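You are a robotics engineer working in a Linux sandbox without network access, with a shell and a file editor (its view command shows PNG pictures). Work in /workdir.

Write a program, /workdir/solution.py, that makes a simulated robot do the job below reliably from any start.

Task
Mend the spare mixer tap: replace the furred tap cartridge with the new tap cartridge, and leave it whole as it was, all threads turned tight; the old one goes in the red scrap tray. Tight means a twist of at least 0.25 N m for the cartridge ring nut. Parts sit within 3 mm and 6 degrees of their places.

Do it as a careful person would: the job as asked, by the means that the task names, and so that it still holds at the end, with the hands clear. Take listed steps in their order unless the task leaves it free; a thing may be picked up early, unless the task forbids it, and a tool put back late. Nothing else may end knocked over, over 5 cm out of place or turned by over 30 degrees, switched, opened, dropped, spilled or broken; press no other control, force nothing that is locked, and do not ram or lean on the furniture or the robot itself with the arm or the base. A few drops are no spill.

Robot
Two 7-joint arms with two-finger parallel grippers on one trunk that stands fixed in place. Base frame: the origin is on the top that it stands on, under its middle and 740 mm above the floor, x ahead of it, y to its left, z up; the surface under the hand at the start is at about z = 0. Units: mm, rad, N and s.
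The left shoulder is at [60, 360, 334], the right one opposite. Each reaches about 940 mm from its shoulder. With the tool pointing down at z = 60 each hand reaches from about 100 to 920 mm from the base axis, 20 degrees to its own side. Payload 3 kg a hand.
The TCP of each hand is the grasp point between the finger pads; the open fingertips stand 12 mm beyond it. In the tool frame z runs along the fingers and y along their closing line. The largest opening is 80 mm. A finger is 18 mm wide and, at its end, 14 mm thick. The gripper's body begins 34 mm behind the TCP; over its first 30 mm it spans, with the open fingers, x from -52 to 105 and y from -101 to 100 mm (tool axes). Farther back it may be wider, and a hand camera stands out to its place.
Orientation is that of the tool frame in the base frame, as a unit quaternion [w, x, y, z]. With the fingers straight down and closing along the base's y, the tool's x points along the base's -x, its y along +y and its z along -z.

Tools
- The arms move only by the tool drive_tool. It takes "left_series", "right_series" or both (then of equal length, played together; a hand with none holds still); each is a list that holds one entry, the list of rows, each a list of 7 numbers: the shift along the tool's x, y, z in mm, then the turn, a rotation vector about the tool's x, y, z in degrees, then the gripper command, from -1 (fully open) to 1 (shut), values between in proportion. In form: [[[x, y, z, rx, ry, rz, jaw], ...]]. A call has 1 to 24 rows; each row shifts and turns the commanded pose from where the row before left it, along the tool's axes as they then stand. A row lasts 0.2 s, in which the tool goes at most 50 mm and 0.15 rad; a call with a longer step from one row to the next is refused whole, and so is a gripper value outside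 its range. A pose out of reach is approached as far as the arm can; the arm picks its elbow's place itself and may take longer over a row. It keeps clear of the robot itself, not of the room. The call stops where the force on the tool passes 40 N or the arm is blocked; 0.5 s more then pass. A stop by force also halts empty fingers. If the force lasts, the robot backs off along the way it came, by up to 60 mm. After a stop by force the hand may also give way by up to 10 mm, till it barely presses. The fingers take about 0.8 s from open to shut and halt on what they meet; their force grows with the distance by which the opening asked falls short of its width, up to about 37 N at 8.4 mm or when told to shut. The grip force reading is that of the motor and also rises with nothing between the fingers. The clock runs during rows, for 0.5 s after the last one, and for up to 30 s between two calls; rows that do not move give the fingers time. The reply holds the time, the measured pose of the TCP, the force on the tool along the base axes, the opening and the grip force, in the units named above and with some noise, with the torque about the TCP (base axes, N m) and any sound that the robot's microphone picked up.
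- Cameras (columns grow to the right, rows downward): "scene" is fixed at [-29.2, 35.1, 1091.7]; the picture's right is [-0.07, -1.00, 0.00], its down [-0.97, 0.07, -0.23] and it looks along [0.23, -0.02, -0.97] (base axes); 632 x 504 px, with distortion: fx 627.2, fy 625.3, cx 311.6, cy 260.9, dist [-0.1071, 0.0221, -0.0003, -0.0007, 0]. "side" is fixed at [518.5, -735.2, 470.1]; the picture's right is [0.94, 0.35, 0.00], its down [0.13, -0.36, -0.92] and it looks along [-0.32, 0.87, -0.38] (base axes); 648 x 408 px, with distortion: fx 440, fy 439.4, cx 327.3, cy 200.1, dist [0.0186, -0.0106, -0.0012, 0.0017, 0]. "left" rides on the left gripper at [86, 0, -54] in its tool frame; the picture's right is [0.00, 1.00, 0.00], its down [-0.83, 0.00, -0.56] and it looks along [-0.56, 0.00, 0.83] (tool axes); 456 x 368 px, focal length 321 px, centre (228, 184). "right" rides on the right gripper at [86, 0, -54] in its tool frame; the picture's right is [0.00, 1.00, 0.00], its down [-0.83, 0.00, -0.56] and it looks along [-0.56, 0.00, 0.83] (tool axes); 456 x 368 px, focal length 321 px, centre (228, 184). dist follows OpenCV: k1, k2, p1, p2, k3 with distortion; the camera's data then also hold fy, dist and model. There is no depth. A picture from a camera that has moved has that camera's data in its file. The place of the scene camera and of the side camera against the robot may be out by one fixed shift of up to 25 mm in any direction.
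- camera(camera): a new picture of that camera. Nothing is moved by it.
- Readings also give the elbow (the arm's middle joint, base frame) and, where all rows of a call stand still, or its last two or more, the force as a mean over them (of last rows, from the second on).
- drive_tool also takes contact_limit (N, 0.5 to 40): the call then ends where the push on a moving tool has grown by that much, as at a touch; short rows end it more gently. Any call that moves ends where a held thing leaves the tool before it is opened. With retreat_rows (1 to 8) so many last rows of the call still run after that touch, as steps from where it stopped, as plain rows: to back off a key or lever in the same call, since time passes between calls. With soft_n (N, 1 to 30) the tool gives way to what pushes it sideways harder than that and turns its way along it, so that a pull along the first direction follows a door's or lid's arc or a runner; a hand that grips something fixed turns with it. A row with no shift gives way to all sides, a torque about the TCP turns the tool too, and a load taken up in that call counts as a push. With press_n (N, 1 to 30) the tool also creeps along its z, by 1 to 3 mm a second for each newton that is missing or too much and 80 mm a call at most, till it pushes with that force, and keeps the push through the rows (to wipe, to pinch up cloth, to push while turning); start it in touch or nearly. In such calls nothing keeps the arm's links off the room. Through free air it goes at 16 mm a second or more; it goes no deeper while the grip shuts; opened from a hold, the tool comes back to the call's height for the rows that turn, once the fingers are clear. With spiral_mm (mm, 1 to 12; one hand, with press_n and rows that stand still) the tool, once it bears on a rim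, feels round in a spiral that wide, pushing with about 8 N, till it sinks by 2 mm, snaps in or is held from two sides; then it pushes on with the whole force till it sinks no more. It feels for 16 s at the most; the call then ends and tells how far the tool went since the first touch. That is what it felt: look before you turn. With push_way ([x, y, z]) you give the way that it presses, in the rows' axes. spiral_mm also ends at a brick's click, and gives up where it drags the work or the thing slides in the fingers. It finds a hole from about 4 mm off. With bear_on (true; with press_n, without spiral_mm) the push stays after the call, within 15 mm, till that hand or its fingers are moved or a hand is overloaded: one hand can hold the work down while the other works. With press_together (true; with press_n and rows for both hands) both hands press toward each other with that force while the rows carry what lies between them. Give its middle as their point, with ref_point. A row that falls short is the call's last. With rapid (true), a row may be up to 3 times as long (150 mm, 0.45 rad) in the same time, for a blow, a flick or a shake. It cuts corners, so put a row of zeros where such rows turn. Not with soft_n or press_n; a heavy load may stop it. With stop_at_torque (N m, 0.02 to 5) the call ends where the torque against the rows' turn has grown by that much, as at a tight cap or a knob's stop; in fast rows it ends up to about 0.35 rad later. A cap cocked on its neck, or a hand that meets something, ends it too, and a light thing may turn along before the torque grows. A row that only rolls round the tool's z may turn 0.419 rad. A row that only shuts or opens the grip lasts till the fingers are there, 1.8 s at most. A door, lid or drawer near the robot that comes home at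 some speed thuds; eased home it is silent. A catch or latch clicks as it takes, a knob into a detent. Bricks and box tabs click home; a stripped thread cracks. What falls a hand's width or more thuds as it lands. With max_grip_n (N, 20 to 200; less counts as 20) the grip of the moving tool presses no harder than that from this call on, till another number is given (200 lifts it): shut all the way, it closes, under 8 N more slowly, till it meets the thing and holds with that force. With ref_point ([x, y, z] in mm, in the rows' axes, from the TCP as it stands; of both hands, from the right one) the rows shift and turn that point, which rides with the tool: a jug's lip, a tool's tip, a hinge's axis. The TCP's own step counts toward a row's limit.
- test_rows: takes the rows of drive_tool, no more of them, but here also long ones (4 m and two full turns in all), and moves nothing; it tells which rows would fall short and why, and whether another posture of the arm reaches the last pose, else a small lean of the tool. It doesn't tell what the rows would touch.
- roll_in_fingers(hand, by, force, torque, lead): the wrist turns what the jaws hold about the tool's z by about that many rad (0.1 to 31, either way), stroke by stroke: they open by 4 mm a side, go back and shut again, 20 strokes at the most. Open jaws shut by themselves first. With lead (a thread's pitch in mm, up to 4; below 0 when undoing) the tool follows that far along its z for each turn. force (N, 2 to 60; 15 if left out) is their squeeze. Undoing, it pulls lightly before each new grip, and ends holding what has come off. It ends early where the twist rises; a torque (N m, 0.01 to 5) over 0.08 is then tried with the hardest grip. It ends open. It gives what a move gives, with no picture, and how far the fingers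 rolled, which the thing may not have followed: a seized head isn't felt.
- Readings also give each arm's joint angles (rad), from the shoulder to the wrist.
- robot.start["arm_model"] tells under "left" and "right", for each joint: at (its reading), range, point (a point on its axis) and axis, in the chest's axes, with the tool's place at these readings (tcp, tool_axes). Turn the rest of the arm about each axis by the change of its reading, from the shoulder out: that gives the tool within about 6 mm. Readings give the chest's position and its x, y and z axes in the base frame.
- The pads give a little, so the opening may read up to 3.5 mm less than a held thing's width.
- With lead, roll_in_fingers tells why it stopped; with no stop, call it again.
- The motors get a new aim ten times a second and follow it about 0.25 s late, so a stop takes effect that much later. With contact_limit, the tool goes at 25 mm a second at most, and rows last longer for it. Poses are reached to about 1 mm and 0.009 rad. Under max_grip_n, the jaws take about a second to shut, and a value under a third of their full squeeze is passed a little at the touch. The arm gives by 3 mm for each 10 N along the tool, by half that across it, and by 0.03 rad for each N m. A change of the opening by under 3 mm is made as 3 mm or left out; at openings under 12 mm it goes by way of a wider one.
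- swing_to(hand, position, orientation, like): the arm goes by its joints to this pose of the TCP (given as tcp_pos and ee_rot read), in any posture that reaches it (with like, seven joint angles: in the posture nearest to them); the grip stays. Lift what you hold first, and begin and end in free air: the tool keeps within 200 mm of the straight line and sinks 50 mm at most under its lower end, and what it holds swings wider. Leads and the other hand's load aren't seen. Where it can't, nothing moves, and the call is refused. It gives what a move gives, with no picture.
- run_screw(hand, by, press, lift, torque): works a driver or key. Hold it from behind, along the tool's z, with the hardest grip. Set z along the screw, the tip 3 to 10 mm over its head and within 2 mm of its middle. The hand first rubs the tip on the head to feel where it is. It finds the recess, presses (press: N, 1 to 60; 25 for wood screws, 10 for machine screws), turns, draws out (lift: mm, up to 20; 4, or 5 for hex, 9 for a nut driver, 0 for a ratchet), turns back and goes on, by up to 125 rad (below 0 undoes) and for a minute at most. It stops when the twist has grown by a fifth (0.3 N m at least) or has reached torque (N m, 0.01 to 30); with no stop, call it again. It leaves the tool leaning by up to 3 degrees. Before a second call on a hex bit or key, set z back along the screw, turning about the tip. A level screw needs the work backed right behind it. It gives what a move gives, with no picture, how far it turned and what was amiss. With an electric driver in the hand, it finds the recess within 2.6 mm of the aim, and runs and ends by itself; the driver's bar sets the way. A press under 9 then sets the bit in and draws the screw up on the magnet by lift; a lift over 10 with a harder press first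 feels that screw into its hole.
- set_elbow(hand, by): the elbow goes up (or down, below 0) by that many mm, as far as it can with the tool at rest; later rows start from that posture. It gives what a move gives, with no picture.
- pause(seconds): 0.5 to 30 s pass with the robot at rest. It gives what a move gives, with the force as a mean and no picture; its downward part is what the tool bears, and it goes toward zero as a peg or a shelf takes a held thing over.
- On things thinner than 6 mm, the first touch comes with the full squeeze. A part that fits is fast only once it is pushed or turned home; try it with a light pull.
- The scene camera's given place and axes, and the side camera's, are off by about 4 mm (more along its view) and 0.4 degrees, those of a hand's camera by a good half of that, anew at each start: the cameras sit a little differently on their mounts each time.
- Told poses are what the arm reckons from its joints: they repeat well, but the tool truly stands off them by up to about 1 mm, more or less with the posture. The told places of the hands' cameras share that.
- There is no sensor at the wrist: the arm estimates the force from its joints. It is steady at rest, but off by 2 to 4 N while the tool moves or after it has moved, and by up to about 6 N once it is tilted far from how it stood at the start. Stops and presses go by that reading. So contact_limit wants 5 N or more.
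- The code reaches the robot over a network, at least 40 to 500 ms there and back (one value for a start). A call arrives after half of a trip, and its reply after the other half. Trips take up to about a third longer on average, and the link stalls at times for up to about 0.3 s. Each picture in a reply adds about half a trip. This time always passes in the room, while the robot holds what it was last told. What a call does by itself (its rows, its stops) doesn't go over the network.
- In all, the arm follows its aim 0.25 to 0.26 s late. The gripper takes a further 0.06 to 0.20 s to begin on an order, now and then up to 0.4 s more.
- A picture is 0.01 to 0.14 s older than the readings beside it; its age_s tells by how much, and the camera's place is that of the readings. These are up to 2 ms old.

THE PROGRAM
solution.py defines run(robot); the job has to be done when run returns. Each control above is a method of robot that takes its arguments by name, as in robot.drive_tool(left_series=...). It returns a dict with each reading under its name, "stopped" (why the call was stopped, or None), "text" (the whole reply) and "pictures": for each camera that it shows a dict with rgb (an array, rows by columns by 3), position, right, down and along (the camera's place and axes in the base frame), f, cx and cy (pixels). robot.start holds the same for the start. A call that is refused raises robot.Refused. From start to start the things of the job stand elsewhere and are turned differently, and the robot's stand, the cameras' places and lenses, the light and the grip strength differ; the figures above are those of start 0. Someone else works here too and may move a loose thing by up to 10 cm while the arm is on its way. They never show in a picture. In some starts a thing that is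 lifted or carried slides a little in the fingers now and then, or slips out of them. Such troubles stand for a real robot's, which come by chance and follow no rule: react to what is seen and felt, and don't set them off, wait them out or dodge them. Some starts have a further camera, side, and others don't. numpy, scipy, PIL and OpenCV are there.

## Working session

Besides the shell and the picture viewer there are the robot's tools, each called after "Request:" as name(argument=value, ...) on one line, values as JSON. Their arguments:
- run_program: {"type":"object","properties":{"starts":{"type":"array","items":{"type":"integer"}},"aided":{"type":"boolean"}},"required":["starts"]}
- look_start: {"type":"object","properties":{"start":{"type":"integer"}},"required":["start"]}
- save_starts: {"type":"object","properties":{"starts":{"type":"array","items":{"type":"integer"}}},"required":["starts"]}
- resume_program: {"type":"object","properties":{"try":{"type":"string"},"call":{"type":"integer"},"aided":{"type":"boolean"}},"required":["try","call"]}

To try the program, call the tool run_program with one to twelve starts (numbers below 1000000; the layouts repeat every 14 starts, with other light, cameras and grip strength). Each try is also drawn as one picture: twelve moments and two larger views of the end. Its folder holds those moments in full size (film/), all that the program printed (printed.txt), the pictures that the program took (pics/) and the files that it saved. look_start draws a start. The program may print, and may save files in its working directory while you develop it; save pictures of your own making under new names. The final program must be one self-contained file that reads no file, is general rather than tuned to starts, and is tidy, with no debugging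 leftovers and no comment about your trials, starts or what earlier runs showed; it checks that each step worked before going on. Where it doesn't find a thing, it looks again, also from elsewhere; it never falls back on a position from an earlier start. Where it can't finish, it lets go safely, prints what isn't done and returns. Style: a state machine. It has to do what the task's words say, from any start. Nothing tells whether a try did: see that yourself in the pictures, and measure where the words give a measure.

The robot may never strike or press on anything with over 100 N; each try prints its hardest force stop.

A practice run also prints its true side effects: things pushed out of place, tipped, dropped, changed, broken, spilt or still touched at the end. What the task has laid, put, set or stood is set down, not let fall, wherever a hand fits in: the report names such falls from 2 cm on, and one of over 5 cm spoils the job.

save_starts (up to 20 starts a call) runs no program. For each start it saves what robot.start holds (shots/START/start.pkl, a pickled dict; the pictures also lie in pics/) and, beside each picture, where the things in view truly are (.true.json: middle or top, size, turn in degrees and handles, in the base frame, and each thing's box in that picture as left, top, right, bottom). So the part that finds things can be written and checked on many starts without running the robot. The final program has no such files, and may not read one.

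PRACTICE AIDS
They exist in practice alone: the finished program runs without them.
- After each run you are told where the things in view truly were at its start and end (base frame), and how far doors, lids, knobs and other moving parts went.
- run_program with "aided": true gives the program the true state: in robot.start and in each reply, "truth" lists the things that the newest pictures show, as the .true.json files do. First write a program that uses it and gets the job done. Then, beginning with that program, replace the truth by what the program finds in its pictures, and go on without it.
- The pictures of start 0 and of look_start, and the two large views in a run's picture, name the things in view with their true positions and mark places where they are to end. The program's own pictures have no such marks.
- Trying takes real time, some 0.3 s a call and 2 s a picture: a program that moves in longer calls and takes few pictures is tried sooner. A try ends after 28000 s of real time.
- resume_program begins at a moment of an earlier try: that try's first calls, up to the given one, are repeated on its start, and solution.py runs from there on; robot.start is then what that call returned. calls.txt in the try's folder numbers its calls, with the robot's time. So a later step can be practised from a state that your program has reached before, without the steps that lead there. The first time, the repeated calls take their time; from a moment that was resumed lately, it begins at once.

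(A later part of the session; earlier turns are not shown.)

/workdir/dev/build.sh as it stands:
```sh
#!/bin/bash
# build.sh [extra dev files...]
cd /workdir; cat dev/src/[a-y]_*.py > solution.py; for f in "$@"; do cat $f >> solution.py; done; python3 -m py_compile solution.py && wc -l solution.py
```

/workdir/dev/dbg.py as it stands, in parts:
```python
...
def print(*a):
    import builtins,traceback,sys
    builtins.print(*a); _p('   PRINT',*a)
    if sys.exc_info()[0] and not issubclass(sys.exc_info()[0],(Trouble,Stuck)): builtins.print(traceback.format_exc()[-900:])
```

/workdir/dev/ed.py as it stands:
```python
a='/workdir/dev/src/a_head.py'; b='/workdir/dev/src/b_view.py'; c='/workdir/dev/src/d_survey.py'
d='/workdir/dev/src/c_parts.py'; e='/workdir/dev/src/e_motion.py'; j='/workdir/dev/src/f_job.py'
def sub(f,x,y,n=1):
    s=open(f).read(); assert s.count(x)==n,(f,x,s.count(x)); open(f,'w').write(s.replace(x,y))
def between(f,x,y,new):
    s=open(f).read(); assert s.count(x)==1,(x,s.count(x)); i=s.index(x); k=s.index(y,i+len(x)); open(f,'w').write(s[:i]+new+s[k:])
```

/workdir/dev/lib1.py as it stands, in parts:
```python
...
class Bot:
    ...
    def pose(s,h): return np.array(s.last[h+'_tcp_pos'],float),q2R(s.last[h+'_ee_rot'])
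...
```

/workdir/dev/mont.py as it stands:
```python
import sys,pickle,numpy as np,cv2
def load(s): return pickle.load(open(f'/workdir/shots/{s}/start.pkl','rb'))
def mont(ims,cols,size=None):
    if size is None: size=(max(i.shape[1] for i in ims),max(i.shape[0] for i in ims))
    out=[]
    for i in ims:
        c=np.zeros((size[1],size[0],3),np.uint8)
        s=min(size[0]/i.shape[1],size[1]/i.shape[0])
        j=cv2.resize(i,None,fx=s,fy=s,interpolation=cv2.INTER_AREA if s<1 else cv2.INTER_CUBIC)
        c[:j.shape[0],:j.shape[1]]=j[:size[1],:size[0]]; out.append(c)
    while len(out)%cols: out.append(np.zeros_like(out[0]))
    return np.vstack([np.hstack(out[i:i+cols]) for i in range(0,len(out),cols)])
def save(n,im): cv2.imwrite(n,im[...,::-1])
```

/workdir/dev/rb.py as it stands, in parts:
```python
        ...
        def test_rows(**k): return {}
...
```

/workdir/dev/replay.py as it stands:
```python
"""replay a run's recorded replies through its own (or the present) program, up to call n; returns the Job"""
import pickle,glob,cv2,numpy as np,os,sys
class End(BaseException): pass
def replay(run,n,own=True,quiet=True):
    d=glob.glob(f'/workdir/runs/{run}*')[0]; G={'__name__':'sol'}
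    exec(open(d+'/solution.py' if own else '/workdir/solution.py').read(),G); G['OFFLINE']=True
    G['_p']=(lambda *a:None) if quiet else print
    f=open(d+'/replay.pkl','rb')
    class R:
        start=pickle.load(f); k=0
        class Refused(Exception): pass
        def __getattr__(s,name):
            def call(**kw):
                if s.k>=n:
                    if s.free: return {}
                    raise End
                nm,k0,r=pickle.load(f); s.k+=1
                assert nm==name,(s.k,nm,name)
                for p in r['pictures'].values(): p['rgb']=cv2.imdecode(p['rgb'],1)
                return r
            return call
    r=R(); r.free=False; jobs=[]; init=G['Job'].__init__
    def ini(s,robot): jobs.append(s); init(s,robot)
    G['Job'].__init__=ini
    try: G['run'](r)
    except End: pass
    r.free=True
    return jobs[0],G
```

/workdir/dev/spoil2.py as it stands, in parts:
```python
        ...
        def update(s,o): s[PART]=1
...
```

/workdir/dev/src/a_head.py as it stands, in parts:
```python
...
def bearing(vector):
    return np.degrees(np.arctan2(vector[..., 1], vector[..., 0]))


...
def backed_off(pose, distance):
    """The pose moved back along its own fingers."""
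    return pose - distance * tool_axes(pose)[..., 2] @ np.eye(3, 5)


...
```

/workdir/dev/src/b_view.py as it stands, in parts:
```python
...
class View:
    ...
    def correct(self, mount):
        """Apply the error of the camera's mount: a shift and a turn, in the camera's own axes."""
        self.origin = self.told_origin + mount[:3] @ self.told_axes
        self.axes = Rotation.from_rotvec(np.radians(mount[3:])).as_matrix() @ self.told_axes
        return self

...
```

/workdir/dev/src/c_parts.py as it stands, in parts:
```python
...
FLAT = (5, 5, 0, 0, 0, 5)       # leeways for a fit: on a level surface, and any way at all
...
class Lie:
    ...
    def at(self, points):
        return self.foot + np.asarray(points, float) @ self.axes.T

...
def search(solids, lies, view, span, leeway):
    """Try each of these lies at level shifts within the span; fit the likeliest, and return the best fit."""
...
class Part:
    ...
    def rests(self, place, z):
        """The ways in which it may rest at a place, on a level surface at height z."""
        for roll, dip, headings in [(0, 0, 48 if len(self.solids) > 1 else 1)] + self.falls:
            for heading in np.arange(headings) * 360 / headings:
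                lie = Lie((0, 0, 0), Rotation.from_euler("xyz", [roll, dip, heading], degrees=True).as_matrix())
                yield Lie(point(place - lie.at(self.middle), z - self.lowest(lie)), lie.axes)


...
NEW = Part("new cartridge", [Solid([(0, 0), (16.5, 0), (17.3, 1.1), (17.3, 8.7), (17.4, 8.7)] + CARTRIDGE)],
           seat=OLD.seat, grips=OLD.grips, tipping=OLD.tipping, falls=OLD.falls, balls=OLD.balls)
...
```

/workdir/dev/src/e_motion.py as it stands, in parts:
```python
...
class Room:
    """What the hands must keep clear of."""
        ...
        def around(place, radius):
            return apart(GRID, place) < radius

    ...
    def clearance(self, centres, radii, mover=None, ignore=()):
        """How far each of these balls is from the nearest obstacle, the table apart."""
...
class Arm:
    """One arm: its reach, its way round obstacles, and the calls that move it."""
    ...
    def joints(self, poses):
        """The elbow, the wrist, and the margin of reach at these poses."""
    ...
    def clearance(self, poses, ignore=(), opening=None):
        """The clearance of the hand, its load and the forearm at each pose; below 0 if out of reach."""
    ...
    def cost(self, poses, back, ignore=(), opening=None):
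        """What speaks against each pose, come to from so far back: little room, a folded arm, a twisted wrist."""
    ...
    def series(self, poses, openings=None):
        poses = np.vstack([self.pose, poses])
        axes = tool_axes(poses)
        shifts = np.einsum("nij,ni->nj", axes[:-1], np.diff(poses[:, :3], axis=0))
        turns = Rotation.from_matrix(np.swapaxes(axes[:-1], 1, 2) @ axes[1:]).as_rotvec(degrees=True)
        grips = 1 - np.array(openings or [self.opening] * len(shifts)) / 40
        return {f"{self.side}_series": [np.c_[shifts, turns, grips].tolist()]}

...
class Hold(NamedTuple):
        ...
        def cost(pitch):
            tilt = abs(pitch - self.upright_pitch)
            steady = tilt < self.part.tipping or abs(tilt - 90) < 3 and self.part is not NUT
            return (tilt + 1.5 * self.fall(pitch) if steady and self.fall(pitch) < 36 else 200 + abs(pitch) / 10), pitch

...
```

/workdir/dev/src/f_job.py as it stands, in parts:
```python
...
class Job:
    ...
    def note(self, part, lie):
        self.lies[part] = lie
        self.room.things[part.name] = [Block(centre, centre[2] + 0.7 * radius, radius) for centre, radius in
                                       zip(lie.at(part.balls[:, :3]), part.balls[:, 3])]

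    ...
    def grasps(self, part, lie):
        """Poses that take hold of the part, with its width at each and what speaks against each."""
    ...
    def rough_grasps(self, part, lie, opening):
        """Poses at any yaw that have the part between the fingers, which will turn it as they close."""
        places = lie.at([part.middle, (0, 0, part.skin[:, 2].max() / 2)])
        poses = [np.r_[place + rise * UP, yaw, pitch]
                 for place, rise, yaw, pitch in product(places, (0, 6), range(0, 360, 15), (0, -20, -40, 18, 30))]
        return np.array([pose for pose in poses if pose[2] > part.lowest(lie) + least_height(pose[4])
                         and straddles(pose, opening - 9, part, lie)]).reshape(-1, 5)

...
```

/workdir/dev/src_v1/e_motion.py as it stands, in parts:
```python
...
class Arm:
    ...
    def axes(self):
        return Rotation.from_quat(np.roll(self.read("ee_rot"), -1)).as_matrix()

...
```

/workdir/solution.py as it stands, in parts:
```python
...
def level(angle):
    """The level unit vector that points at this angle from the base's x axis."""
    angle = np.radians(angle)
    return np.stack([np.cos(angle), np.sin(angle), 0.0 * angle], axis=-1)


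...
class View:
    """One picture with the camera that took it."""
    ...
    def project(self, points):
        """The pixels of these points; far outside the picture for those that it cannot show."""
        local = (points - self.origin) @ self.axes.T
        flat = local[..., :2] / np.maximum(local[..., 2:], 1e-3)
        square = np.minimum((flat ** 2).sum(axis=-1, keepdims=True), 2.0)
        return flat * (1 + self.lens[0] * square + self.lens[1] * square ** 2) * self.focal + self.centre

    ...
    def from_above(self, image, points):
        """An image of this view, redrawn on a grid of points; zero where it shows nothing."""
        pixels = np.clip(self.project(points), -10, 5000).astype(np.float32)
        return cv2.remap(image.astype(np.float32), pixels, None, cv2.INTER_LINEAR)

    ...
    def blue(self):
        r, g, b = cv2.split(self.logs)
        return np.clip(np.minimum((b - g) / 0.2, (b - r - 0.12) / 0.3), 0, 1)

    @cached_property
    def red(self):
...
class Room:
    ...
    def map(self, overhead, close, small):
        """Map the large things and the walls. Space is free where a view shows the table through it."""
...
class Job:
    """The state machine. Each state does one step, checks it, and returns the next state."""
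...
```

View /tmp/m.png

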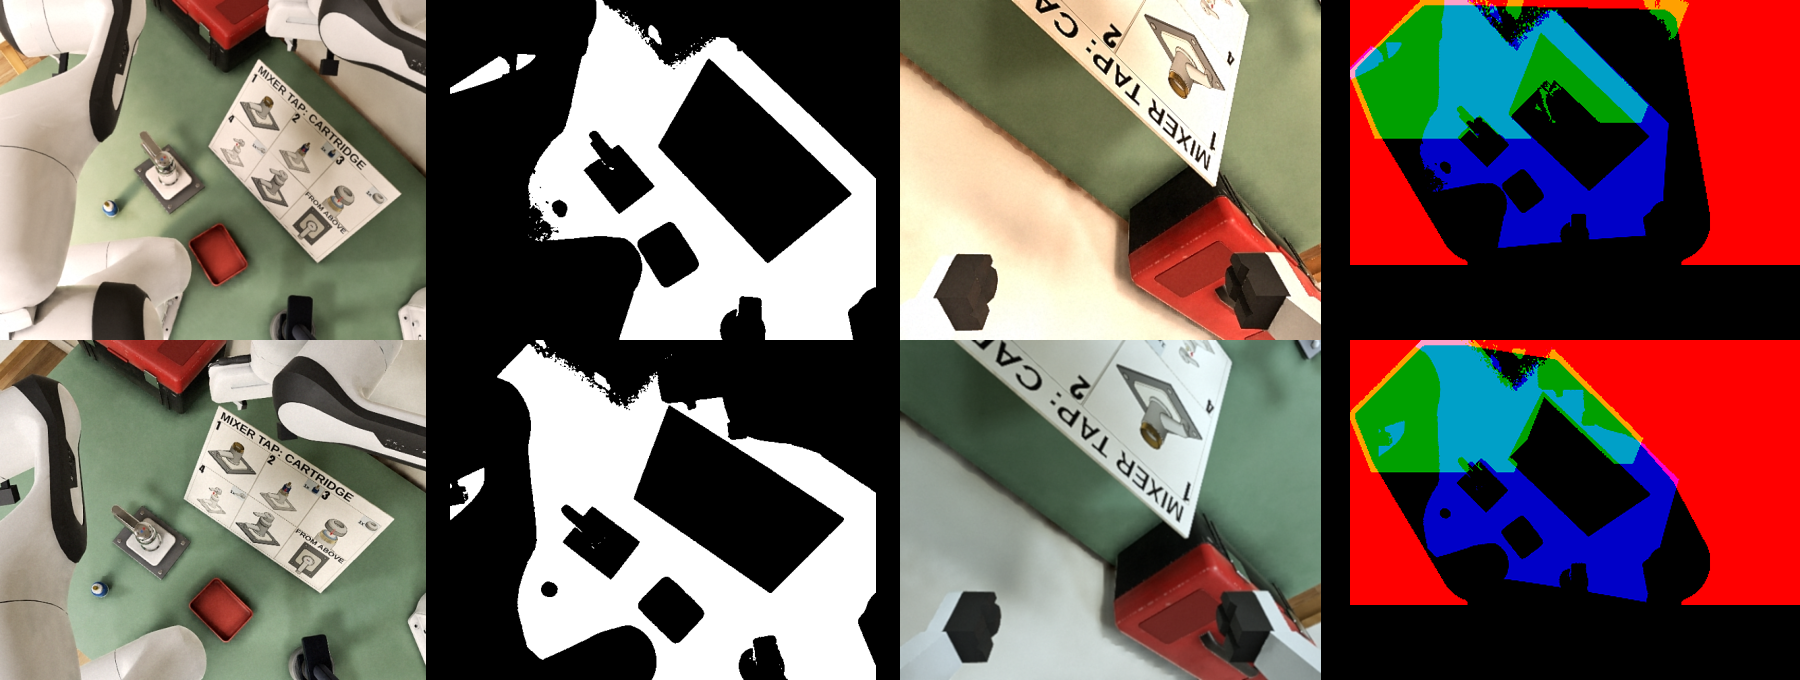

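```bash
cd /workdir/dev; cat > /tmp/wall.py <<'EOF'
import sys,json,glob,numpy as np,cv2,pickle,os
os.environ['OMP_NUM_THREADS']='1'
sys.path.insert(0,'/workdir'); sys.path.insert(0,'/workdir/dev')
import solution as S, final_073 as O
from multiprocessing import Pool
from mont import load
R=pickle.load(open('/tmp/sv.pkl','rb')); W={}
for r in R:
    if 'third socket switch' in r['T']: W[r['s']%14]=np.array(r['T']['third socket switch']['centre'],float)
W.setdefault(1,np.array([356,-434,0.])); W.setdefault(11,W[1])
def one(s):
    st=load(s); out=[s]; n=S.level(-45. if s%14 in(1,11) else 0.); beyond=(S.GRID-W[s%14])@n
    class Rb: start=st
    for M in(S,O):
        job=M.Job(Rb()); p=st['pictures']; ov=[M.View(p['scene'])]; cl=[M.View(p[a.side]) for a in job.arms]
        job.room.map(ov,cl,[])
        out.append(beyond[job.room.to_wall>0].max())
        out.append(max((v.from_above(v.table,S.GRID)>.5)[beyond>60].sum() for v in ov+cl))
    return out
if __name__=='__main__':
    cv2.setNumThreads(1); print({k:v[:2].tolist() for k,v in W.items()})
    ss=sorted(int(os.path.basename(d)) for d in glob.glob('/workdir/shots/*') if os.path.exists(d+'/start.pkl'))
    o=np.array(Pool(2).map(one,ss)).round().astype(int)
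    print(o[np.argsort(-o[:,1])[:8]].tolist()); print(o[np.argsort(-o[:,2])[:8]].tolist()); print(o[np.argsort(-o[:,3])[:5]].tolist()); print(np.percentile(o[:,1],[0,5,50,95]))
EOF
python3 /tmp/wall.py
cat > /tmp/x.py <<'EOF'
from ed import *
sub(b,'''        r, g, b = cv2.split(self.logs)
        return (g - 0.65 * r - 0.35 * b > 0.08) & (g > r + 0.01) & (g > b)
''','''        r, g, b = cv2.split(self.logs)
        clipped = self.rgb.max(axis=2) > 240        # such pixels have no true colour
        return (g - 0.65 * r - 0.35 * b > 0.08) & (g > r + 0.01) & (g > b) & ~clipped
''')
EOF
PYTHONPATH=. python3 /tmp/x.py; ./build.sh; python3 /tmp/wall.py
```

```text
{2: [759.0, -255.0], 4: [758.0, -255.0], 5: [808.0, -305.0], 6: [809.0, -405.0], 7: [809.0, -405.0], 10: [808.0, -305.0], 3: [758.0, -255.0], 12: [758.0, -255.0], 0: [808.0, -305.0], 8: [808.0, -305.0], 13: [758.0, -305.0], 9: [808.0, -405.0], 1: [356.0, -434.0], 11: [356.0, -434.0]}
[[309, 294, 802, -25, 635], [251, -6, 0, -6, 0], [51, -8, 0, -8, 0], [23, -8, 0, -8, 0], [52, -8, 0, -8, 0], [216, -9, 0, -9, 0], [30, -11, 0, -11, 0], [226, -11, 0, -11, 0]]
[[309, 294, 802, -25, 635], [31, -34, 50, -34, 2], [292, -22, 17, -22, 11], [297, -26, 8, -26, 8], [268, -27, 2, -27, 2], [237, -26, 2, -26, 2], [200, -26, 1, -26, 1], [16, -27, 1, -27, 1]]
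[[251, -6, 0, -6, 0], [23, -8, 0, -8, 0], [51, -8, 0, -8, 0], [52, -8, 0, -8, 0], [216, -9, 0, -9, 0]]
[-208.   -40.8  -26.   -13.4]
1980 solution.py
{2: [759.0, -255.0], 4: [758.0, -255.0], 5: [808.0, -305.0], 6: [809.0, -405.0], 7: [809.0, -405.0], 10: [808.0, -305.0], 3: [758.0, -255.0], 12: [758.0, -255.0], 0: [808.0, -305.0], 8: [808.0, -305.0], 13: [758.0, -305.0], 9: [808.0, -405.0], 1: [356.0, -434.0], 11: [356.0, -434.0]}
[[251, -6, 0, -6, 0], [23, -8, 0, -8, 0], [51, -8, 0, -8, 0], [52, -8, 0, -8, 0], [216, -9, 0, -9, 0], [226, -11, 0, -11, 0], [30, -11, 0, -11, 0], [13, -14, 0, -14, 0]]
[[292, -22, 17, -22, 11], [297, -26, 8, -26, 8], [268, -27, 2, -27, 2], [237, -26, 2, -26, 2], [200, -26, 1, -26, 1], [254, -23, 1, -23, 1], [16, -27, 1, -27, 1], [46, -22, 1, -22, 1]]
[[251, -6, 0, -6, 0], [23, -8, 0, -8, 0], [51, -8, 0, -8, 0], [52, -8, 0, -8, 0], [216, -9, 0, -9, 0]]
[-208.   -40.8  -26.   -14. ]
```

View /workdir/runs/083_start301/film.png

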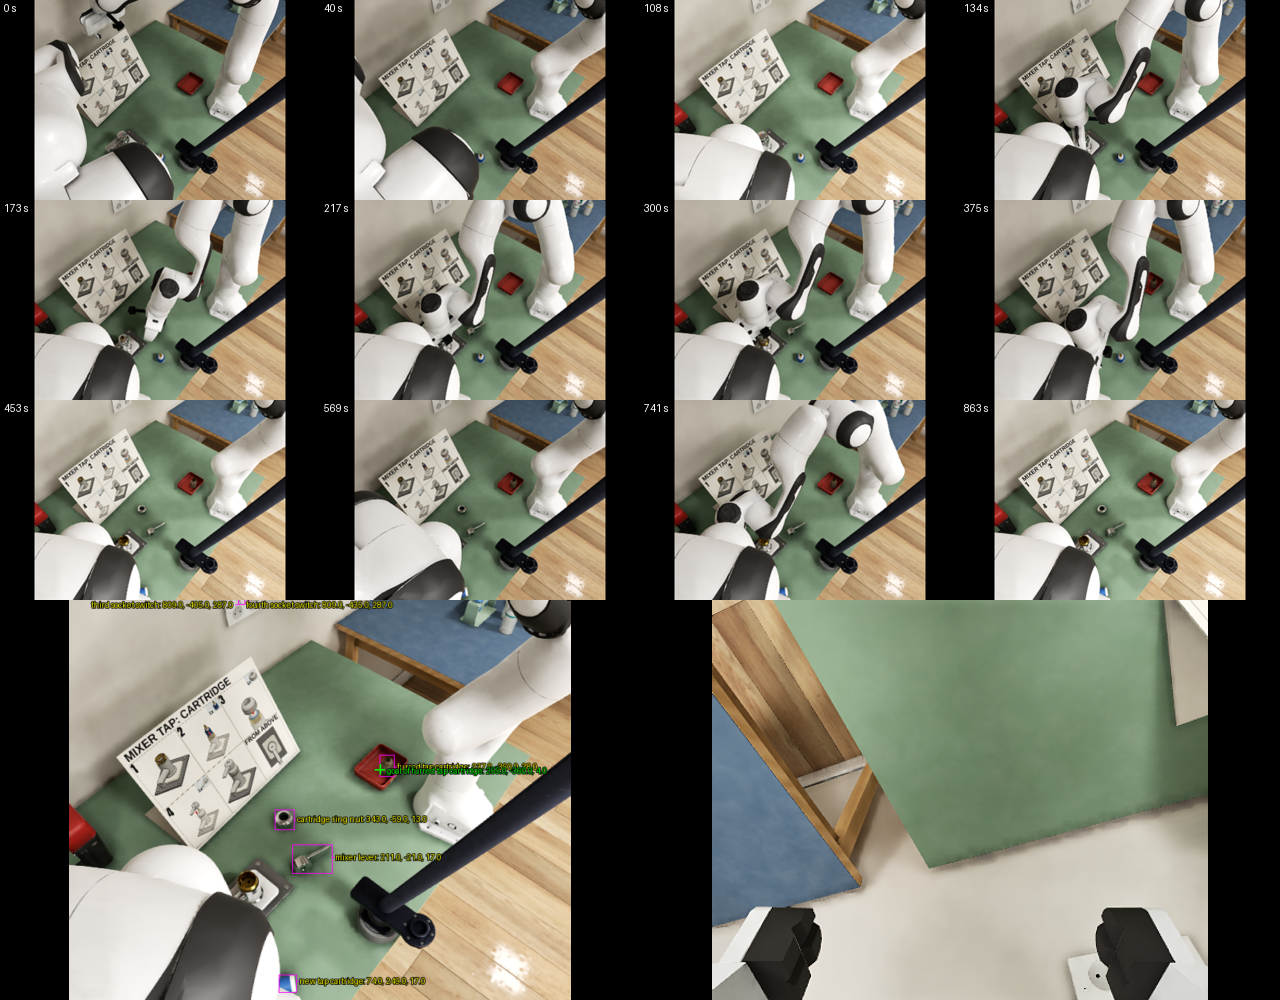

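```bash
cd /workdir; ls runs/083_start301/pics | grep png | tr '\n' ' '; echo; cat > /tmp/v.py <<'EOF'
import sys,glob,json,numpy as np,cv2
sys.path.insert(0,'/workdir'); sys.path.insert(0,'/workdir/dev')
from mont import *
import solution as S
fs=[f for f in sorted(glob.glob('/workdir/runs/083_start301/pics/*.png')) if 'side' not in f]
ims=[]
for f in fs:
    j=json.load(open(f[:-4]+'.json')); j['rgb']=cv2.imread(f)[...,::-1].copy(); v=S.View(j)
    n=int(f.split('/')[-1][:3]); px=v.project(np.array([74,249,17.]))
    if n>235 and (px>0).all() and px[0]<v.rgb.shape[1] and px[1]<v.rgb.shape[0]:
        im=v.rgb.copy(); cv2.putText(im,str(n),(5,30),0,1,(255,0,0),2); ims.append(im)
save('/tmp/m.png',mont(ims[:12],4,(420,340)))
EOF
python3 /tmp/v.py
```

```text
000_left.png 000_right.png 000_scene.png 000_side.png 010_scene.png 013_left.png 016_left.png 022_left.png 040_right.png 045_right.png 049_right.png 056_right.png 059_right.png 062_right.png 063_scene.png 076_right.png 081_right.png 093_right.png 098_right.png 178_right.png 184_right.png 195_right.png 202_right.png 206_right.png 208_right.png 215_right.png 220_right.png 228_right.png 231_right.png 236_right.png 250_right.png 256_right.png 263_scene.png 267_right.png 271_right.png 277_right.png 328_right.png 358_right.png 399_right.png 430_right.png 456_right.png 464_scene.png 475_right.png 480_right.png 485_right.png 489_right.png 495_right.png 499_right.png 503_right.png 508_right.png 513_right.png 520_right.png 526_right.png 531_right.png 536_right.png 542_right.png 550_right.png 557_right.png 562_right.png 566_right.png 571_right.png 577_right.png 584_right.png 588_right.png 592_right.png 600_right.png 607_right.png 613_right.png 620_right.png 625_right.png 629_right.png 633_right.png 637_right.png 
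```

View /tmp/m.png

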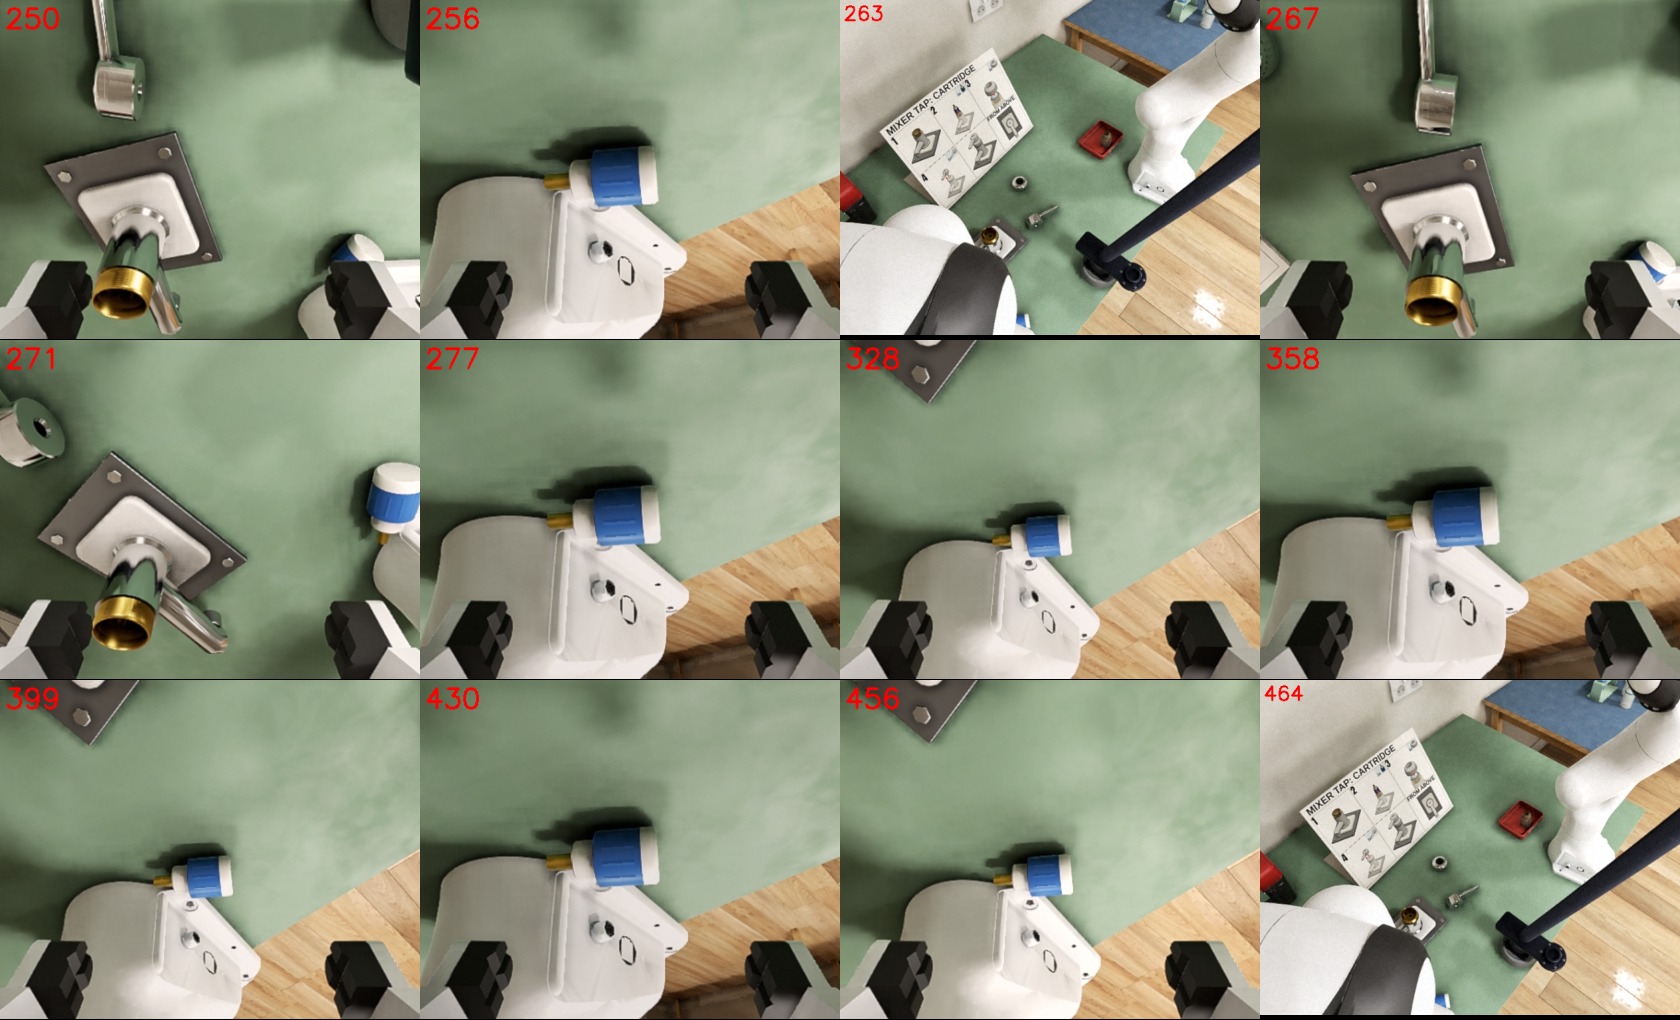

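```bash
cd /workdir; cat dev/final_083.py dev/log.py dev/dbg.py > solution.py; python3 -m py_compile solution.py; echo ok
```

```text
ok
```

Request:
run_program(starts=[301])

```text
start 301: the program ran to its end; ended at 737 s after 428 calls; force stops 0; side effects: none; picture: runs/085_start301/film.png
truly, at the start (base frame, mm): new tap cartridge middle [103.0, 79.0, 34.0], turned 28.0 degrees; cartridge ring nut middle [260.0, 140.0, 96.0], turned -180.0 degrees; mixer lever middle [260.0, 174.0, 129.0], turned -180.0 degrees; scrap dish top [255.0, -360.0, 4.0], turned -90.0 degrees; leaflet middle [553.0, -47.0, 133.0], turned -87.0 degrees; hobby tool box lid middle [684.0, 490.0, 167.0], turned to -0.0 degrees (shut 0.0, open 105.0); third socket switch middle [809.0, -405.0, 287.0], turned to -7.0 degrees (shut -7.0, open 7.0); hobby tool box middle [685.0, 490.0, 62.0], turned -90.0 degrees
truly, at the end (base frame, mm): new tap cartridge middle [260.0, 140.0, 95.0], turned -115.0 degrees; cartridge ring nut middle [260.0, 140.0, 96.0], turned -71.0 degrees; mixer lever middle [260.0, 174.0, 129.0], turned 180.0 degrees; furred tap cartridge middle [259.0, -409.0, 32.0], turned 116.0 degrees; scrap dish top [255.0, -361.0, 4.0], turned -90.0 degrees; fourth socket switch middle [809.0, -435.0, 287.0], turned to 7.0 degrees (shut -7.0, open 7.0); third socket switch middle [809.0, -405.0, 287.0], turned to -7.0 degrees (shut -7.0, open 7.0)
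truly, parts that move: hobby tool box lid turns from 0 (shut) to 105 (open) degrees: -0 at the start, -0 to -0 on the way, -0 at the end; third socket switch turns from -7 (shut) to 7 (open) degrees: -7 at the start, -7 to -7 on the way, -7 at the end; fourth socket switch turns from -7 (shut) to 7 (open) degrees: 7 at the start, 7 to 7 on the way, 7 at the end
scrap: the part has slipped
Looking for the old cartridge.
scrap: the part has slipped
Looking for the old cartridge.
fetch: the part has slipped
Looking for the new cartridge.
fetch: the part has slipped
Looking for the lever.
The tap has its new cartridge, and the old one is in the scrap tray.
```

```bash
cd /workdir/dev; ./build.sh; grep -n "SCRAP" -A48 ../runs/085_start301/dbg.txt | cut -c1-150 | grep -v " drive \| set_e \| swing " | head -60; cat > /tmp/v.py <<'EOF'
import sys,glob,json,numpy as np,cv2
sys.path.insert(0,'/workdir'); sys.path.insert(0,'/workdir/dev')
from mont import *
import solution as S
fs=[f for f in sorted(glob.glob('/workdir/runs/085_start301/pics/*.png')) if 'side' not in f]
ims=[]
for f in fs:
    j=json.load(open(f[:-4]+'.json')); j['rgb']=cv2.imread(f)[...,::-1].copy(); v=S.View(j)
    n=int(f.split('/')[-1][:3]); px=v.project(np.array([255,-380,17.]))
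    if n>150 and (px>0).all() and px[0]<v.rgb.shape[1] and px[1]<v.rgb.shape[0]:
        im=v.rgb.copy(); cv2.putText(im,str(n),(5,30),0,1,(255,0,0),2); ims.append(im)
save('/tmp/m.png',mont(ims[-8:],4,(420,340)))
EOF
python3 /tmp/v.py
```

```text
1980 solution.py
160:168 t326 SCRAP old cartridge right
162-   PRINT scrap: the part has slipped
163-170 t330 RECOVER old cartridge right
165-   PRINT Looking for the old cartridge.
169-174 t336 SEARCH old cartridge right
172-  178 pic right ['look_at', 'search'] 
173-    178 guesses  [([227.0, -236.0, 0.0], 0)] share -0.06
177-  183 pic right ['look_at', 'confirm'] 
178-    183 confirm  old cartridge [ 227.3 -236.4    0. ] h3 t0 share 0.34
179-183 t344 FETCH old cartridge right
183-  188 pic right ['see_again', 'g'] 
184-    188 see_again True old cartridge [ 227.4 -236.2    0. ] h1 t0 share 0.43
186-  190 pic right ['see_again', 'g'] 
187-    190 see_again True old cartridge [ 227.5 -236.1    0. ] h1 t0 share 0.50
193-  196 pic right ['lift', 'fetch'] 
194-    196 see_held  [-22.6  -0.5  49.1] up -25.4 share 0.31
195:196 t365 SCRAP old cartridge right
198-   PRINT scrap: the part has slipped
199-199 t368 RECOVER old cartridge right
201-   PRINT Looking for the old cartridge.
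205-203 t374 SEARCH old cartridge right
208-  207 pic right ['look_at', 'search'] 
209-    207 guesses  [([251.0, -375.0, 21.0], 90)] share 0.16
212-  211 pic right ['look_at', 'confirm'] 
213-    211 confirm  old cartridge [ 252.  -379.3   19.4] h14 t69 share 0.33
214-211 t381 FETCH new cartridge right
218-  216 pic right ['see_again', 'g'] 
219-    216 see_again True new cartridge [102.2  78.6   0. ] h-2 t0 share 0.53
220-216 t394 FETCH new cartridge right
224-  221 pic right ['see_again', 'g'] 
225-    221 see_again True new cartridge [102.4  78.8   0. ] h-2 t0 share 0.51
228-  224 pic right ['see_again', 'g'] 
229-    224 see_again True new cartridge [102.3  79.1   0. ] h1 t0 share 0.51
235-   PRINT fetch: the part has slipped
236-229 t413 RECOVER new cartridge right
238-   PRINT Looking for the new cartridge.
242-233 t419 SEARCH new cartridge right
```

View /tmp/m.png

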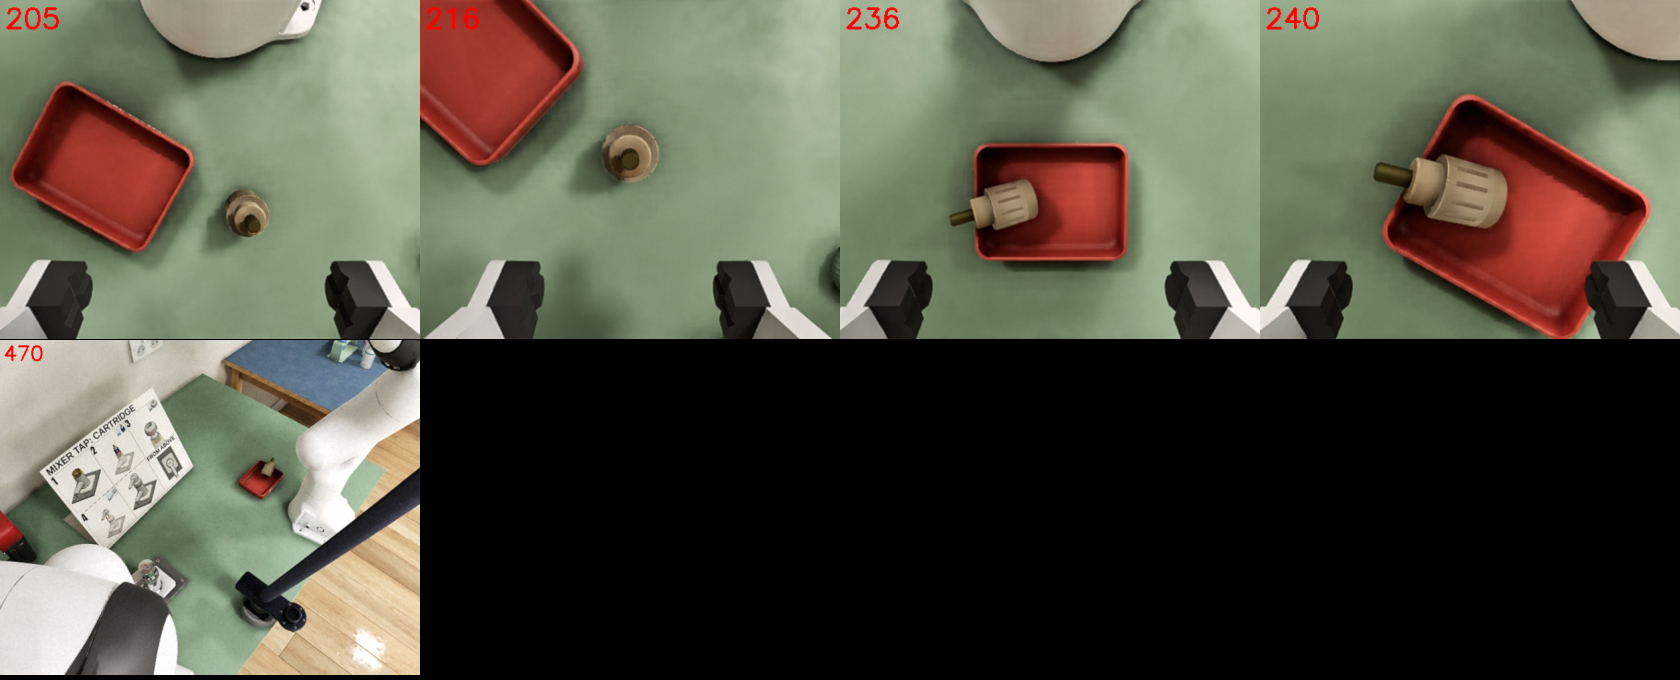

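```bash
cd /workdir/dev; cat > /tmp/r5.py <<'EOF'
import sys,json; sys.path.insert(0,'/workdir/dev')
from replay import *; from mont import *
job,G=replay('085_start301',216)
globals().update({k:v for k,v in G.items() if not k.startswith('__')})
j=json.load(open('/workdir/runs/083_start301/pics/277_right.json')); j['rgb']=cv2.imread('/workdir/runs/083_start301/pics/277_right.png')[...,::-1].copy()
arm=job.worker; v=View(j).correct(arm.mount)
f=search(NEW.solids,NEW.rests(np.array([74,249,0.]),0),v,20,FLAT); lie=f.lie
print(lie.foot,bearing(lie.axes[:,2]),lie.tilt,f.share,[ (a.side,a.pose) for a in job.arms])
job.note(NEW,lie); job.part=NEW
pickle.dump((lie.foot,lie.axes),open('/tmp/lie.pkl','wb'))
g=job.grasps(NEW,lie); print('grasps',np.sort(arm.clearance(g[0],job.around(NEW),58))[-4:])
for op in(62,80):
    P=job.rough_grasps(NEW,lie,op); c=arm.clearance(P,job.around(NEW),op); k=np.argsort(-c)[:6]; print(op,len(P)); 
    for i in k: print('  ',P[i],c[i].round(1),arm.cost(P[i:i+1],88,job.around(NEW),op),arm.joints(P[i])[2].round())
top=lie.at(NEW.middle)+[0,0,17+12]
P=np.array([np.r_[top,y,p] for y in range(0,360,15) for p in(0,-20,-40,18,30)]); c=arm.clearance(P,job.around(NEW),0); print('drag')
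for i in np.argsort(-c)[:8]: print('  ',P[i],c[i].round(1),arm.cost(P[i:i+1],60,job.around(NEW),0),arm.joints(P[i])[2].round())
EOF
python3 /tmp/r5.py; sed -n 238,335p ../runs/083_start301/calls.txt | awk '{printf "%s:%s ",$1,$4}'
```

```text
scrap: the part has slipped
Looking for the old cartridge.
scrap: the part has slipped
Looking for the old cartridge.
[ 53.2 222.2  17.3] 51.34551893582132 90.0 0.5287867778335555 [('right', array([107.,  97., 131., 225.,  22.])), ('left', array([-207.6,  770.5,  430. ,  123.1,    0. ]))]
grasps [-29.  -27.2 -24.7 -19.1]
62 203
   [ 74.3 248.5  23.3  75.   18. ] -7.6 [inf] 49.0
   [ 74.3 248.5  17.3  75.   18. ] -8.5 [inf] 48.0
   [ 64.4 236.2  17.3  90.   18. ] -10.8 [inf] 45.0
   [ 64.4 236.2  23.3  90.   18. ] -10.9 [inf] 45.0
   [ 64.4 236.2  23.3  90.    0. ] -12.1 [inf] 66.0
   [ 64.4 236.2  17.3  90.    0. ] -12.1 [inf] 66.0
80 421
   [ 74.3 248.5  23.3 120.   30. ] 5.3 [28.6] 31.0
   [ 74.3 248.5  17.3 120.   30. ] 4.6 [29.7] 30.0
   [ 64.4 236.2  23.3 105.   18. ] -1.1 [inf] 47.0
   [ 64.4 236.2  17.3 105.   18. ] -1.2 [inf] 46.0
   [ 74.3 248.5  23.3 105.   30. ] -2.3 [inf] 22.0
   [ 74.3 248.5  17.3 105.   30. ] -2.6 [inf] 22.0
drag
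   [ 64.4 236.2  46.3 120.   30. ] 7.9 [24.6] 31.0
   [ 64.4 236.2  46.3 120.   18. ] 5.2 [28.7] 55.0
   [ 64.4 236.2  46.3 105.   18. ] -0.7 [inf] 50.0
   [ 64.4 236.2  46.3 135.   30. ] -1.0 [inf] 30.0
   [ 64.4 236.2  46.3 105.    0. ] -6.7 [inf] 66.0
   [ 64.4 236.2  46.3  75.    0. ] -7.8 [inf] 66.0
   [ 64.4 236.2  46.3  90.    0. ] -8.4 [inf] 66.0
   [ 64.4 236.2  46.3  90.   18. ] -11.1 [inf] 49.0
238:drive_tool 239:camera 240:drive_tool 241:test_rows 242:drive_tool 243:drive_tool 244:set_elbow 245:camera 246:test_rows 247:drive_tool 248:swing_to 249:swing_to 250:swing_to 251:swing_to 252:drive_tool 253:test_rows 254:test_rows 255:test_rows 256:test_rows 257:test_rows 258:test_rows 259:swing_to 260:drive_tool 261:swing_to 262:drive_tool 263:swing_to 264:drive_tool 265:swing_to 266:drive_tool 267:test_rows 268:test_rows 269:test_rows 270:test_rows 271:test_rows 272:test_rows 273:test_rows 274:test_rows 275:test_rows 276:test_rows 277:drive_tool 278:test_rows 279:test_rows 280:test_rows 281:test_rows 282:test_rows 283:test_rows 284:test_rows 285:test_rows 286:test_rows 287:test_rows 288:drive_tool 289:test_rows 290:drive_tool 291:drive_tool 292:set_elbow 293:camera 294:drive_tool 295:test_rows 296:test_rows 297:test_rows 298:test_rows 299:test_rows 300:test_rows 301:test_rows 302:test_rows 303:test_rows 304:test_rows 305:test_rows 306:test_rows 307:test_rows 308:test_rows 309:test_rows 310:test_rows 311:test_rows 312:test_rows 313:test_rows 314:test_rows 315:test_rows 316:test_rows 317:test_rows 318:test_rows 319:test_rows 320:test_rows 321:drive_tool 322:set_elbow 323:camera 324:test_rows 325:drive_tool 326:drive_tool 327:swing_to 328:swing_to 329:swing_to 330:swing_to 331:drive_tool 332:test_rows 333:test_rows 334:test_rows 335:test_rows 
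```

```bash
cd /workdir/dev; cat > probe.py <<'EOF'

# ---- dev only
def run(robot):
    room=Room(); L,R=Arm(robot,'left',room),Arm(robot,'right',room); room.to_wall+=500; room.to_clutter+=500
    print(L.pose.round(),R.pose.round()); R.opening=80.
    place=np.array([69,242,20.]); first=True
    for yaw in range(45,181,15):
        out=[]
        for pitch in(0,10,20,30,40):
            p=np.r_[place,yaw,pitch]
            r=robot.test_rows(**R.series([backed_off(p,90),p])); bad=r.get('right hand would fall short')
            if bad and yaw in (90,120) and pitch in(20,30): print('   ',yaw,pitch,str(bad)[:260])
            out.append(f"{'X' if bad else 'ok'} {R.clearance(p):.0f}/{R.clearance(p,['arms']):.0f}")
        print(yaw,out)
EOF
./build.sh dev/probe.py
```

```text
1994 solution.py
```

Request:
resume_program(try="083_start301", call=245)

```text
start 301: the program ran to its end; ended at 450 s after 50 calls; force stops 0; side effects: none; picture: runs/086_start301/film.png
truly, at the start (base frame, mm): new tap cartridge middle [103.0, 79.0, 34.0], turned 28.0 degrees; cartridge ring nut middle [260.0, 140.0, 96.0], turned -180.0 degrees; mixer lever middle [260.0, 174.0, 129.0], turned -180.0 degrees; scrap dish top [255.0, -360.0, 4.0], turned -90.0 degrees; leaflet middle [553.0, -47.0, 133.0], turned -87.0 degrees; hobby tool box lid middle [684.0, 490.0, 167.0], turned to -0.0 degrees (shut 0.0, open 105.0); third socket switch middle [809.0, -405.0, 287.0], turned to -7.0 degrees (shut -7.0, open 7.0); hobby tool box middle [685.0, 490.0, 62.0], turned -90.0 degrees
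truly, at the end (base frame, mm): new tap cartridge middle [74.0, 249.0, 17.0], turned 141.0 degrees; cartridge ring nut middle [343.0, -59.0, 13.0], turned 148.0 degrees; mixer lever middle [211.0, -21.0, 17.0], turned 67.0 degrees; scrap dish top [255.0, -360.0, 4.0], turned -90.0 degrees
truly, parts that move: hobby tool box lid turns from 0 (shut) to 105 (open) degrees: -0 at the start, -0 to -0 on the way, -0 at the end; third socket switch turns from -7 (shut) to 7 (open) degrees: -7 at the start, -7 to -7 on the way, -7 at the end
[-207.  770.  430.  123.    0.] [ 94. 206. 105. 135.  15.]
45 ['X -53/-53', 'X -42/-42', 'X -31/-31', 'X -52/-52', 'X -105/-105']
60 ['X -34/-34', 'X -23/-23', 'X -23/-23', 'X -44/-44', 'X -62/-62']
75 ['X -21/-21', 'X -10/-10', 'X -14/-14', 'X -36/-36', 'ok -103/-103']
    90 20 row 2 (row 2: the arm would meet the robot's body; short by 53.0 mm and 0.0 rad; no clear posture reaches the last pose from here; it does with the tool turned by [0.367, 0.349, 0.122] rad about the base axes)
    90 30 row 2 (row 2: the arm would meet the robot's body; short by 14.0 mm and 0.0 rad; no clear posture reaches the last pose from here; it does with the tool turned by [0.192, 0.157, 0.087] rad about the base axes)
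90 ['X -17/-17', 'X -8/-8', 'X -9/-9', 'X -28/-28', 'ok -105/-105']
105 ['X -16/-16', 'X -8/-8', 'X 2/2', 'X -10/-10', 'ok -102/-102']
    120 20 row 2 (row 2: the arm would meet the robot's body; short by 70.0 mm and 0.0 rad; no clear posture reaches the last pose from here; it does with the tool turned by [0.454, 0.262, 0.0] rad about the base axes)
    120 30 row 2 (row 2: the arm would meet the robot's body; short by 27.0 mm and 0.0 rad; no clear posture reaches the last pose from here; it does with the tool turned by [0.227, 0.14, 0.0] rad about the base axes)
120 ['X -25/-25', 'X -14/-14', 'X -3/-3', 'X 8/8', 'ok -11/-11']
135 ['X -42/-42', 'X -31/-31', 'X -20/-20', 'X -9/-9', 'X -107/-107']
150 ['X -60/-60', 'X -50/-50', 'X -39/-39', 'X -29/-29', 'X -106/-106']
165 ['X -69/-69', 'X -63/-63', 'X -55/-55', 'X -47/-47', 'X -39/-39']
180 ['X -63/-63', 'X -65/-65', 'X -64/-64', 'X -61/-61', 'X -57/-57']
```

```bash
cd /workdir/dev; cat snap.py; echo ----; cat s.sh; echo ----; cat drop2.py; ls /workdir/runs | tail -5
```

```text
"""snapshots of a Job (room, arms, lies) at the start of a state, for offline planning with the present sources"""
import pickle,glob,re,io,contextlib,os,sys,types,numpy as np
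from replay import replay
SRC=''.join(open(f).read() for f in sorted(glob.glob('/workdir/dev/src/[a-y]_*.py')))
def snap(run,pattern,key=''):
    fn=f'/tmp/snap_{run}_{re.sub("[^a-zA-Z]","",pattern+key)}.pkl'
    if not os.path.exists(fn):
        t=open(glob.glob(f'/workdir/runs/{run}')[0]+'/dbg.txt').read(); n=int(re.search(r'^(\d+) t\d+ '+pattern,t[t.index(key):],re.M)[1])
        with contextlib.redirect_stdout(io.StringIO()): J,G=replay(run,n)
        L=lambda l:(l.foot,l.axes); V=lambda v:{k:x for k,x in v.__dict__.items() if k in'rgb told_origin told_axes focal centre lens origin axes'.split()}
        pickle.dump(dict(wall=J.room.to_wall,clutter=J.room.to_clutter,things={k:[b if isinstance(b,tuple) else (b.middle,b.axes,b.half,b.radius,b.height) for b in v] for k,v in J.room.things.items()},over=[V(v) for v in J.overheads],close=[V(v) for v in J.close_views],shift=J.scene_shift,mounts=[a.mount for a in J.arms],tap=L(J.tap),tray=L(J.tray),lies={k.name:L(v) for k,v in J.lies.items()},
            arms=[(a.side,a.pose,a.way_back,{k:v for k,v in a.reply.items() if k!='pictures'}) for a in J.arms],lever=J.lever_costs,strokes=J.strokes),open(fn,'wb'))
    S=pickle.load(open(fn,'rb')); G={'__name__':'sol'}; exec(SRC,G)
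    class R:
        start={**S['arms'][0][3]}; Refused=Exception
        def test_rows(**k): return {}
    J=G['Job'](R); J.arms.sort(key=lambda a:a.side!=S['arms'][0][0])
    for a,(s,p,w,r) in zip(J.arms,S['arms']): a.pose,a.way_back,a.reply=p,w,r
    J.room.to_wall,J.room.to_clutter,J.room.things=S['wall'],S['clutter'],{k:[G['Block'](m,h,r,G['bearing'](a[0]),hf) for m,a,hf,r,h in v] for k,v in S['things'].items()}; J.tap=G['Lie'](*S['tap']); J.tray=G['Lie'](*S['tray'])
    J.lies={p:G['Lie'](*S['lies'][p.name]) for p in(G['LEVER'],G['NUT'],G['OLD'],G['NEW']) if p.name in S['lies']}
    J.worker=J.arm=J.arms[0]; J.lever_costs,J.strokes,J.measured=S['lever'],S['strokes'],True
    def V(d): v=G['View'].__new__(G['View']); v.__dict__.update(d); v.kept=np.ones(v.rgb.shape[:2],np.float32); return v
    J.overheads=[V(d) for d in S['over']]; J.close_views=[V(d) for d in S['close']]; J.scene_shift=S['shift']
    for a,m in zip(J.arms,S['mounts']): a.mount=m
    J.place_tray(J.tray.foot,J.tray.heading)
    return J,G
----
#!/bin/bash
# s.sh RUN : one-line story of each try
for d in /workdir/runs/$1*; do echo == $(basename $d); grep -E 'SPOIL|DROPPED|confirm [ a-z]* \[|GIVE_UP|SHIFT|RESCUE|make_room True|see_held.* up -?([3-9][0-9]|1[0-9][0-9])\.' $d/dbg.txt | sed -E 's/ +/ /g; s/ share.*//; s/\[.*\] h-?[0-9]+//; s/confirm //; s/see_held.*up/up/; s/(SPOIL|DROPPED) ([a-z ]*) \[.*/\1 \2/; s/ cartridge//; s/ring //' | tr '\n' ';' | cut -c1-${2:-800}; echo; done
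----

# ---- dev only: let each part fall beside the tap, to practise recoveries
_mount=Job.mount; _scrap=Job.scrap; _left={}
def _fall(s):
    part,arm=s.part,s.arm
    if not _left.get(part) or abs(s.hold.upright_pitch)>20 or arm is not s.worker: return
    _left[part]-=1; side=bearing(arm.pose[:3]-s.tap.foot) if apart(arm.pose,s.tap.foot)>60 else bearing(s.tray.foot-s.tap.foot)
    P=np.array([s.hold.pose_for(s.tap.foot+level(side+_rng.uniform(-50,50))*_rng.uniform(35,95),_rng.uniform(100,140),y,_rng.uniform(-15,15)) for y in range(0,360,15)])
    pose=arm.reach(P,arm.cost(P,0),0); _p('   DROPPED',part.name,pose)
    if pose is None: return
    arm.call('drive_tool',**arm.series(np.array([arm.pose]*6),[arm.grip+4]*3+[0]*3)); raise Trouble('dropped')
Job.mount=lambda s: _fall(s) or _mount(s)
Job.scrap=lambda s: _fall(s) or _scrap(s)
def run(robot):
    global _rng
    _rng=np.random.default_rng(int(robot.start['pictures']['scene']['rgb'].sum())); _left.update({LEVER:1,NUT:1,NEW:1,OLD:1})
    j=Job(Spy(robot)); j.TROUBLES=24; j.run()
083_start309
083_start310
083_start311
085_start301
086_start301
```

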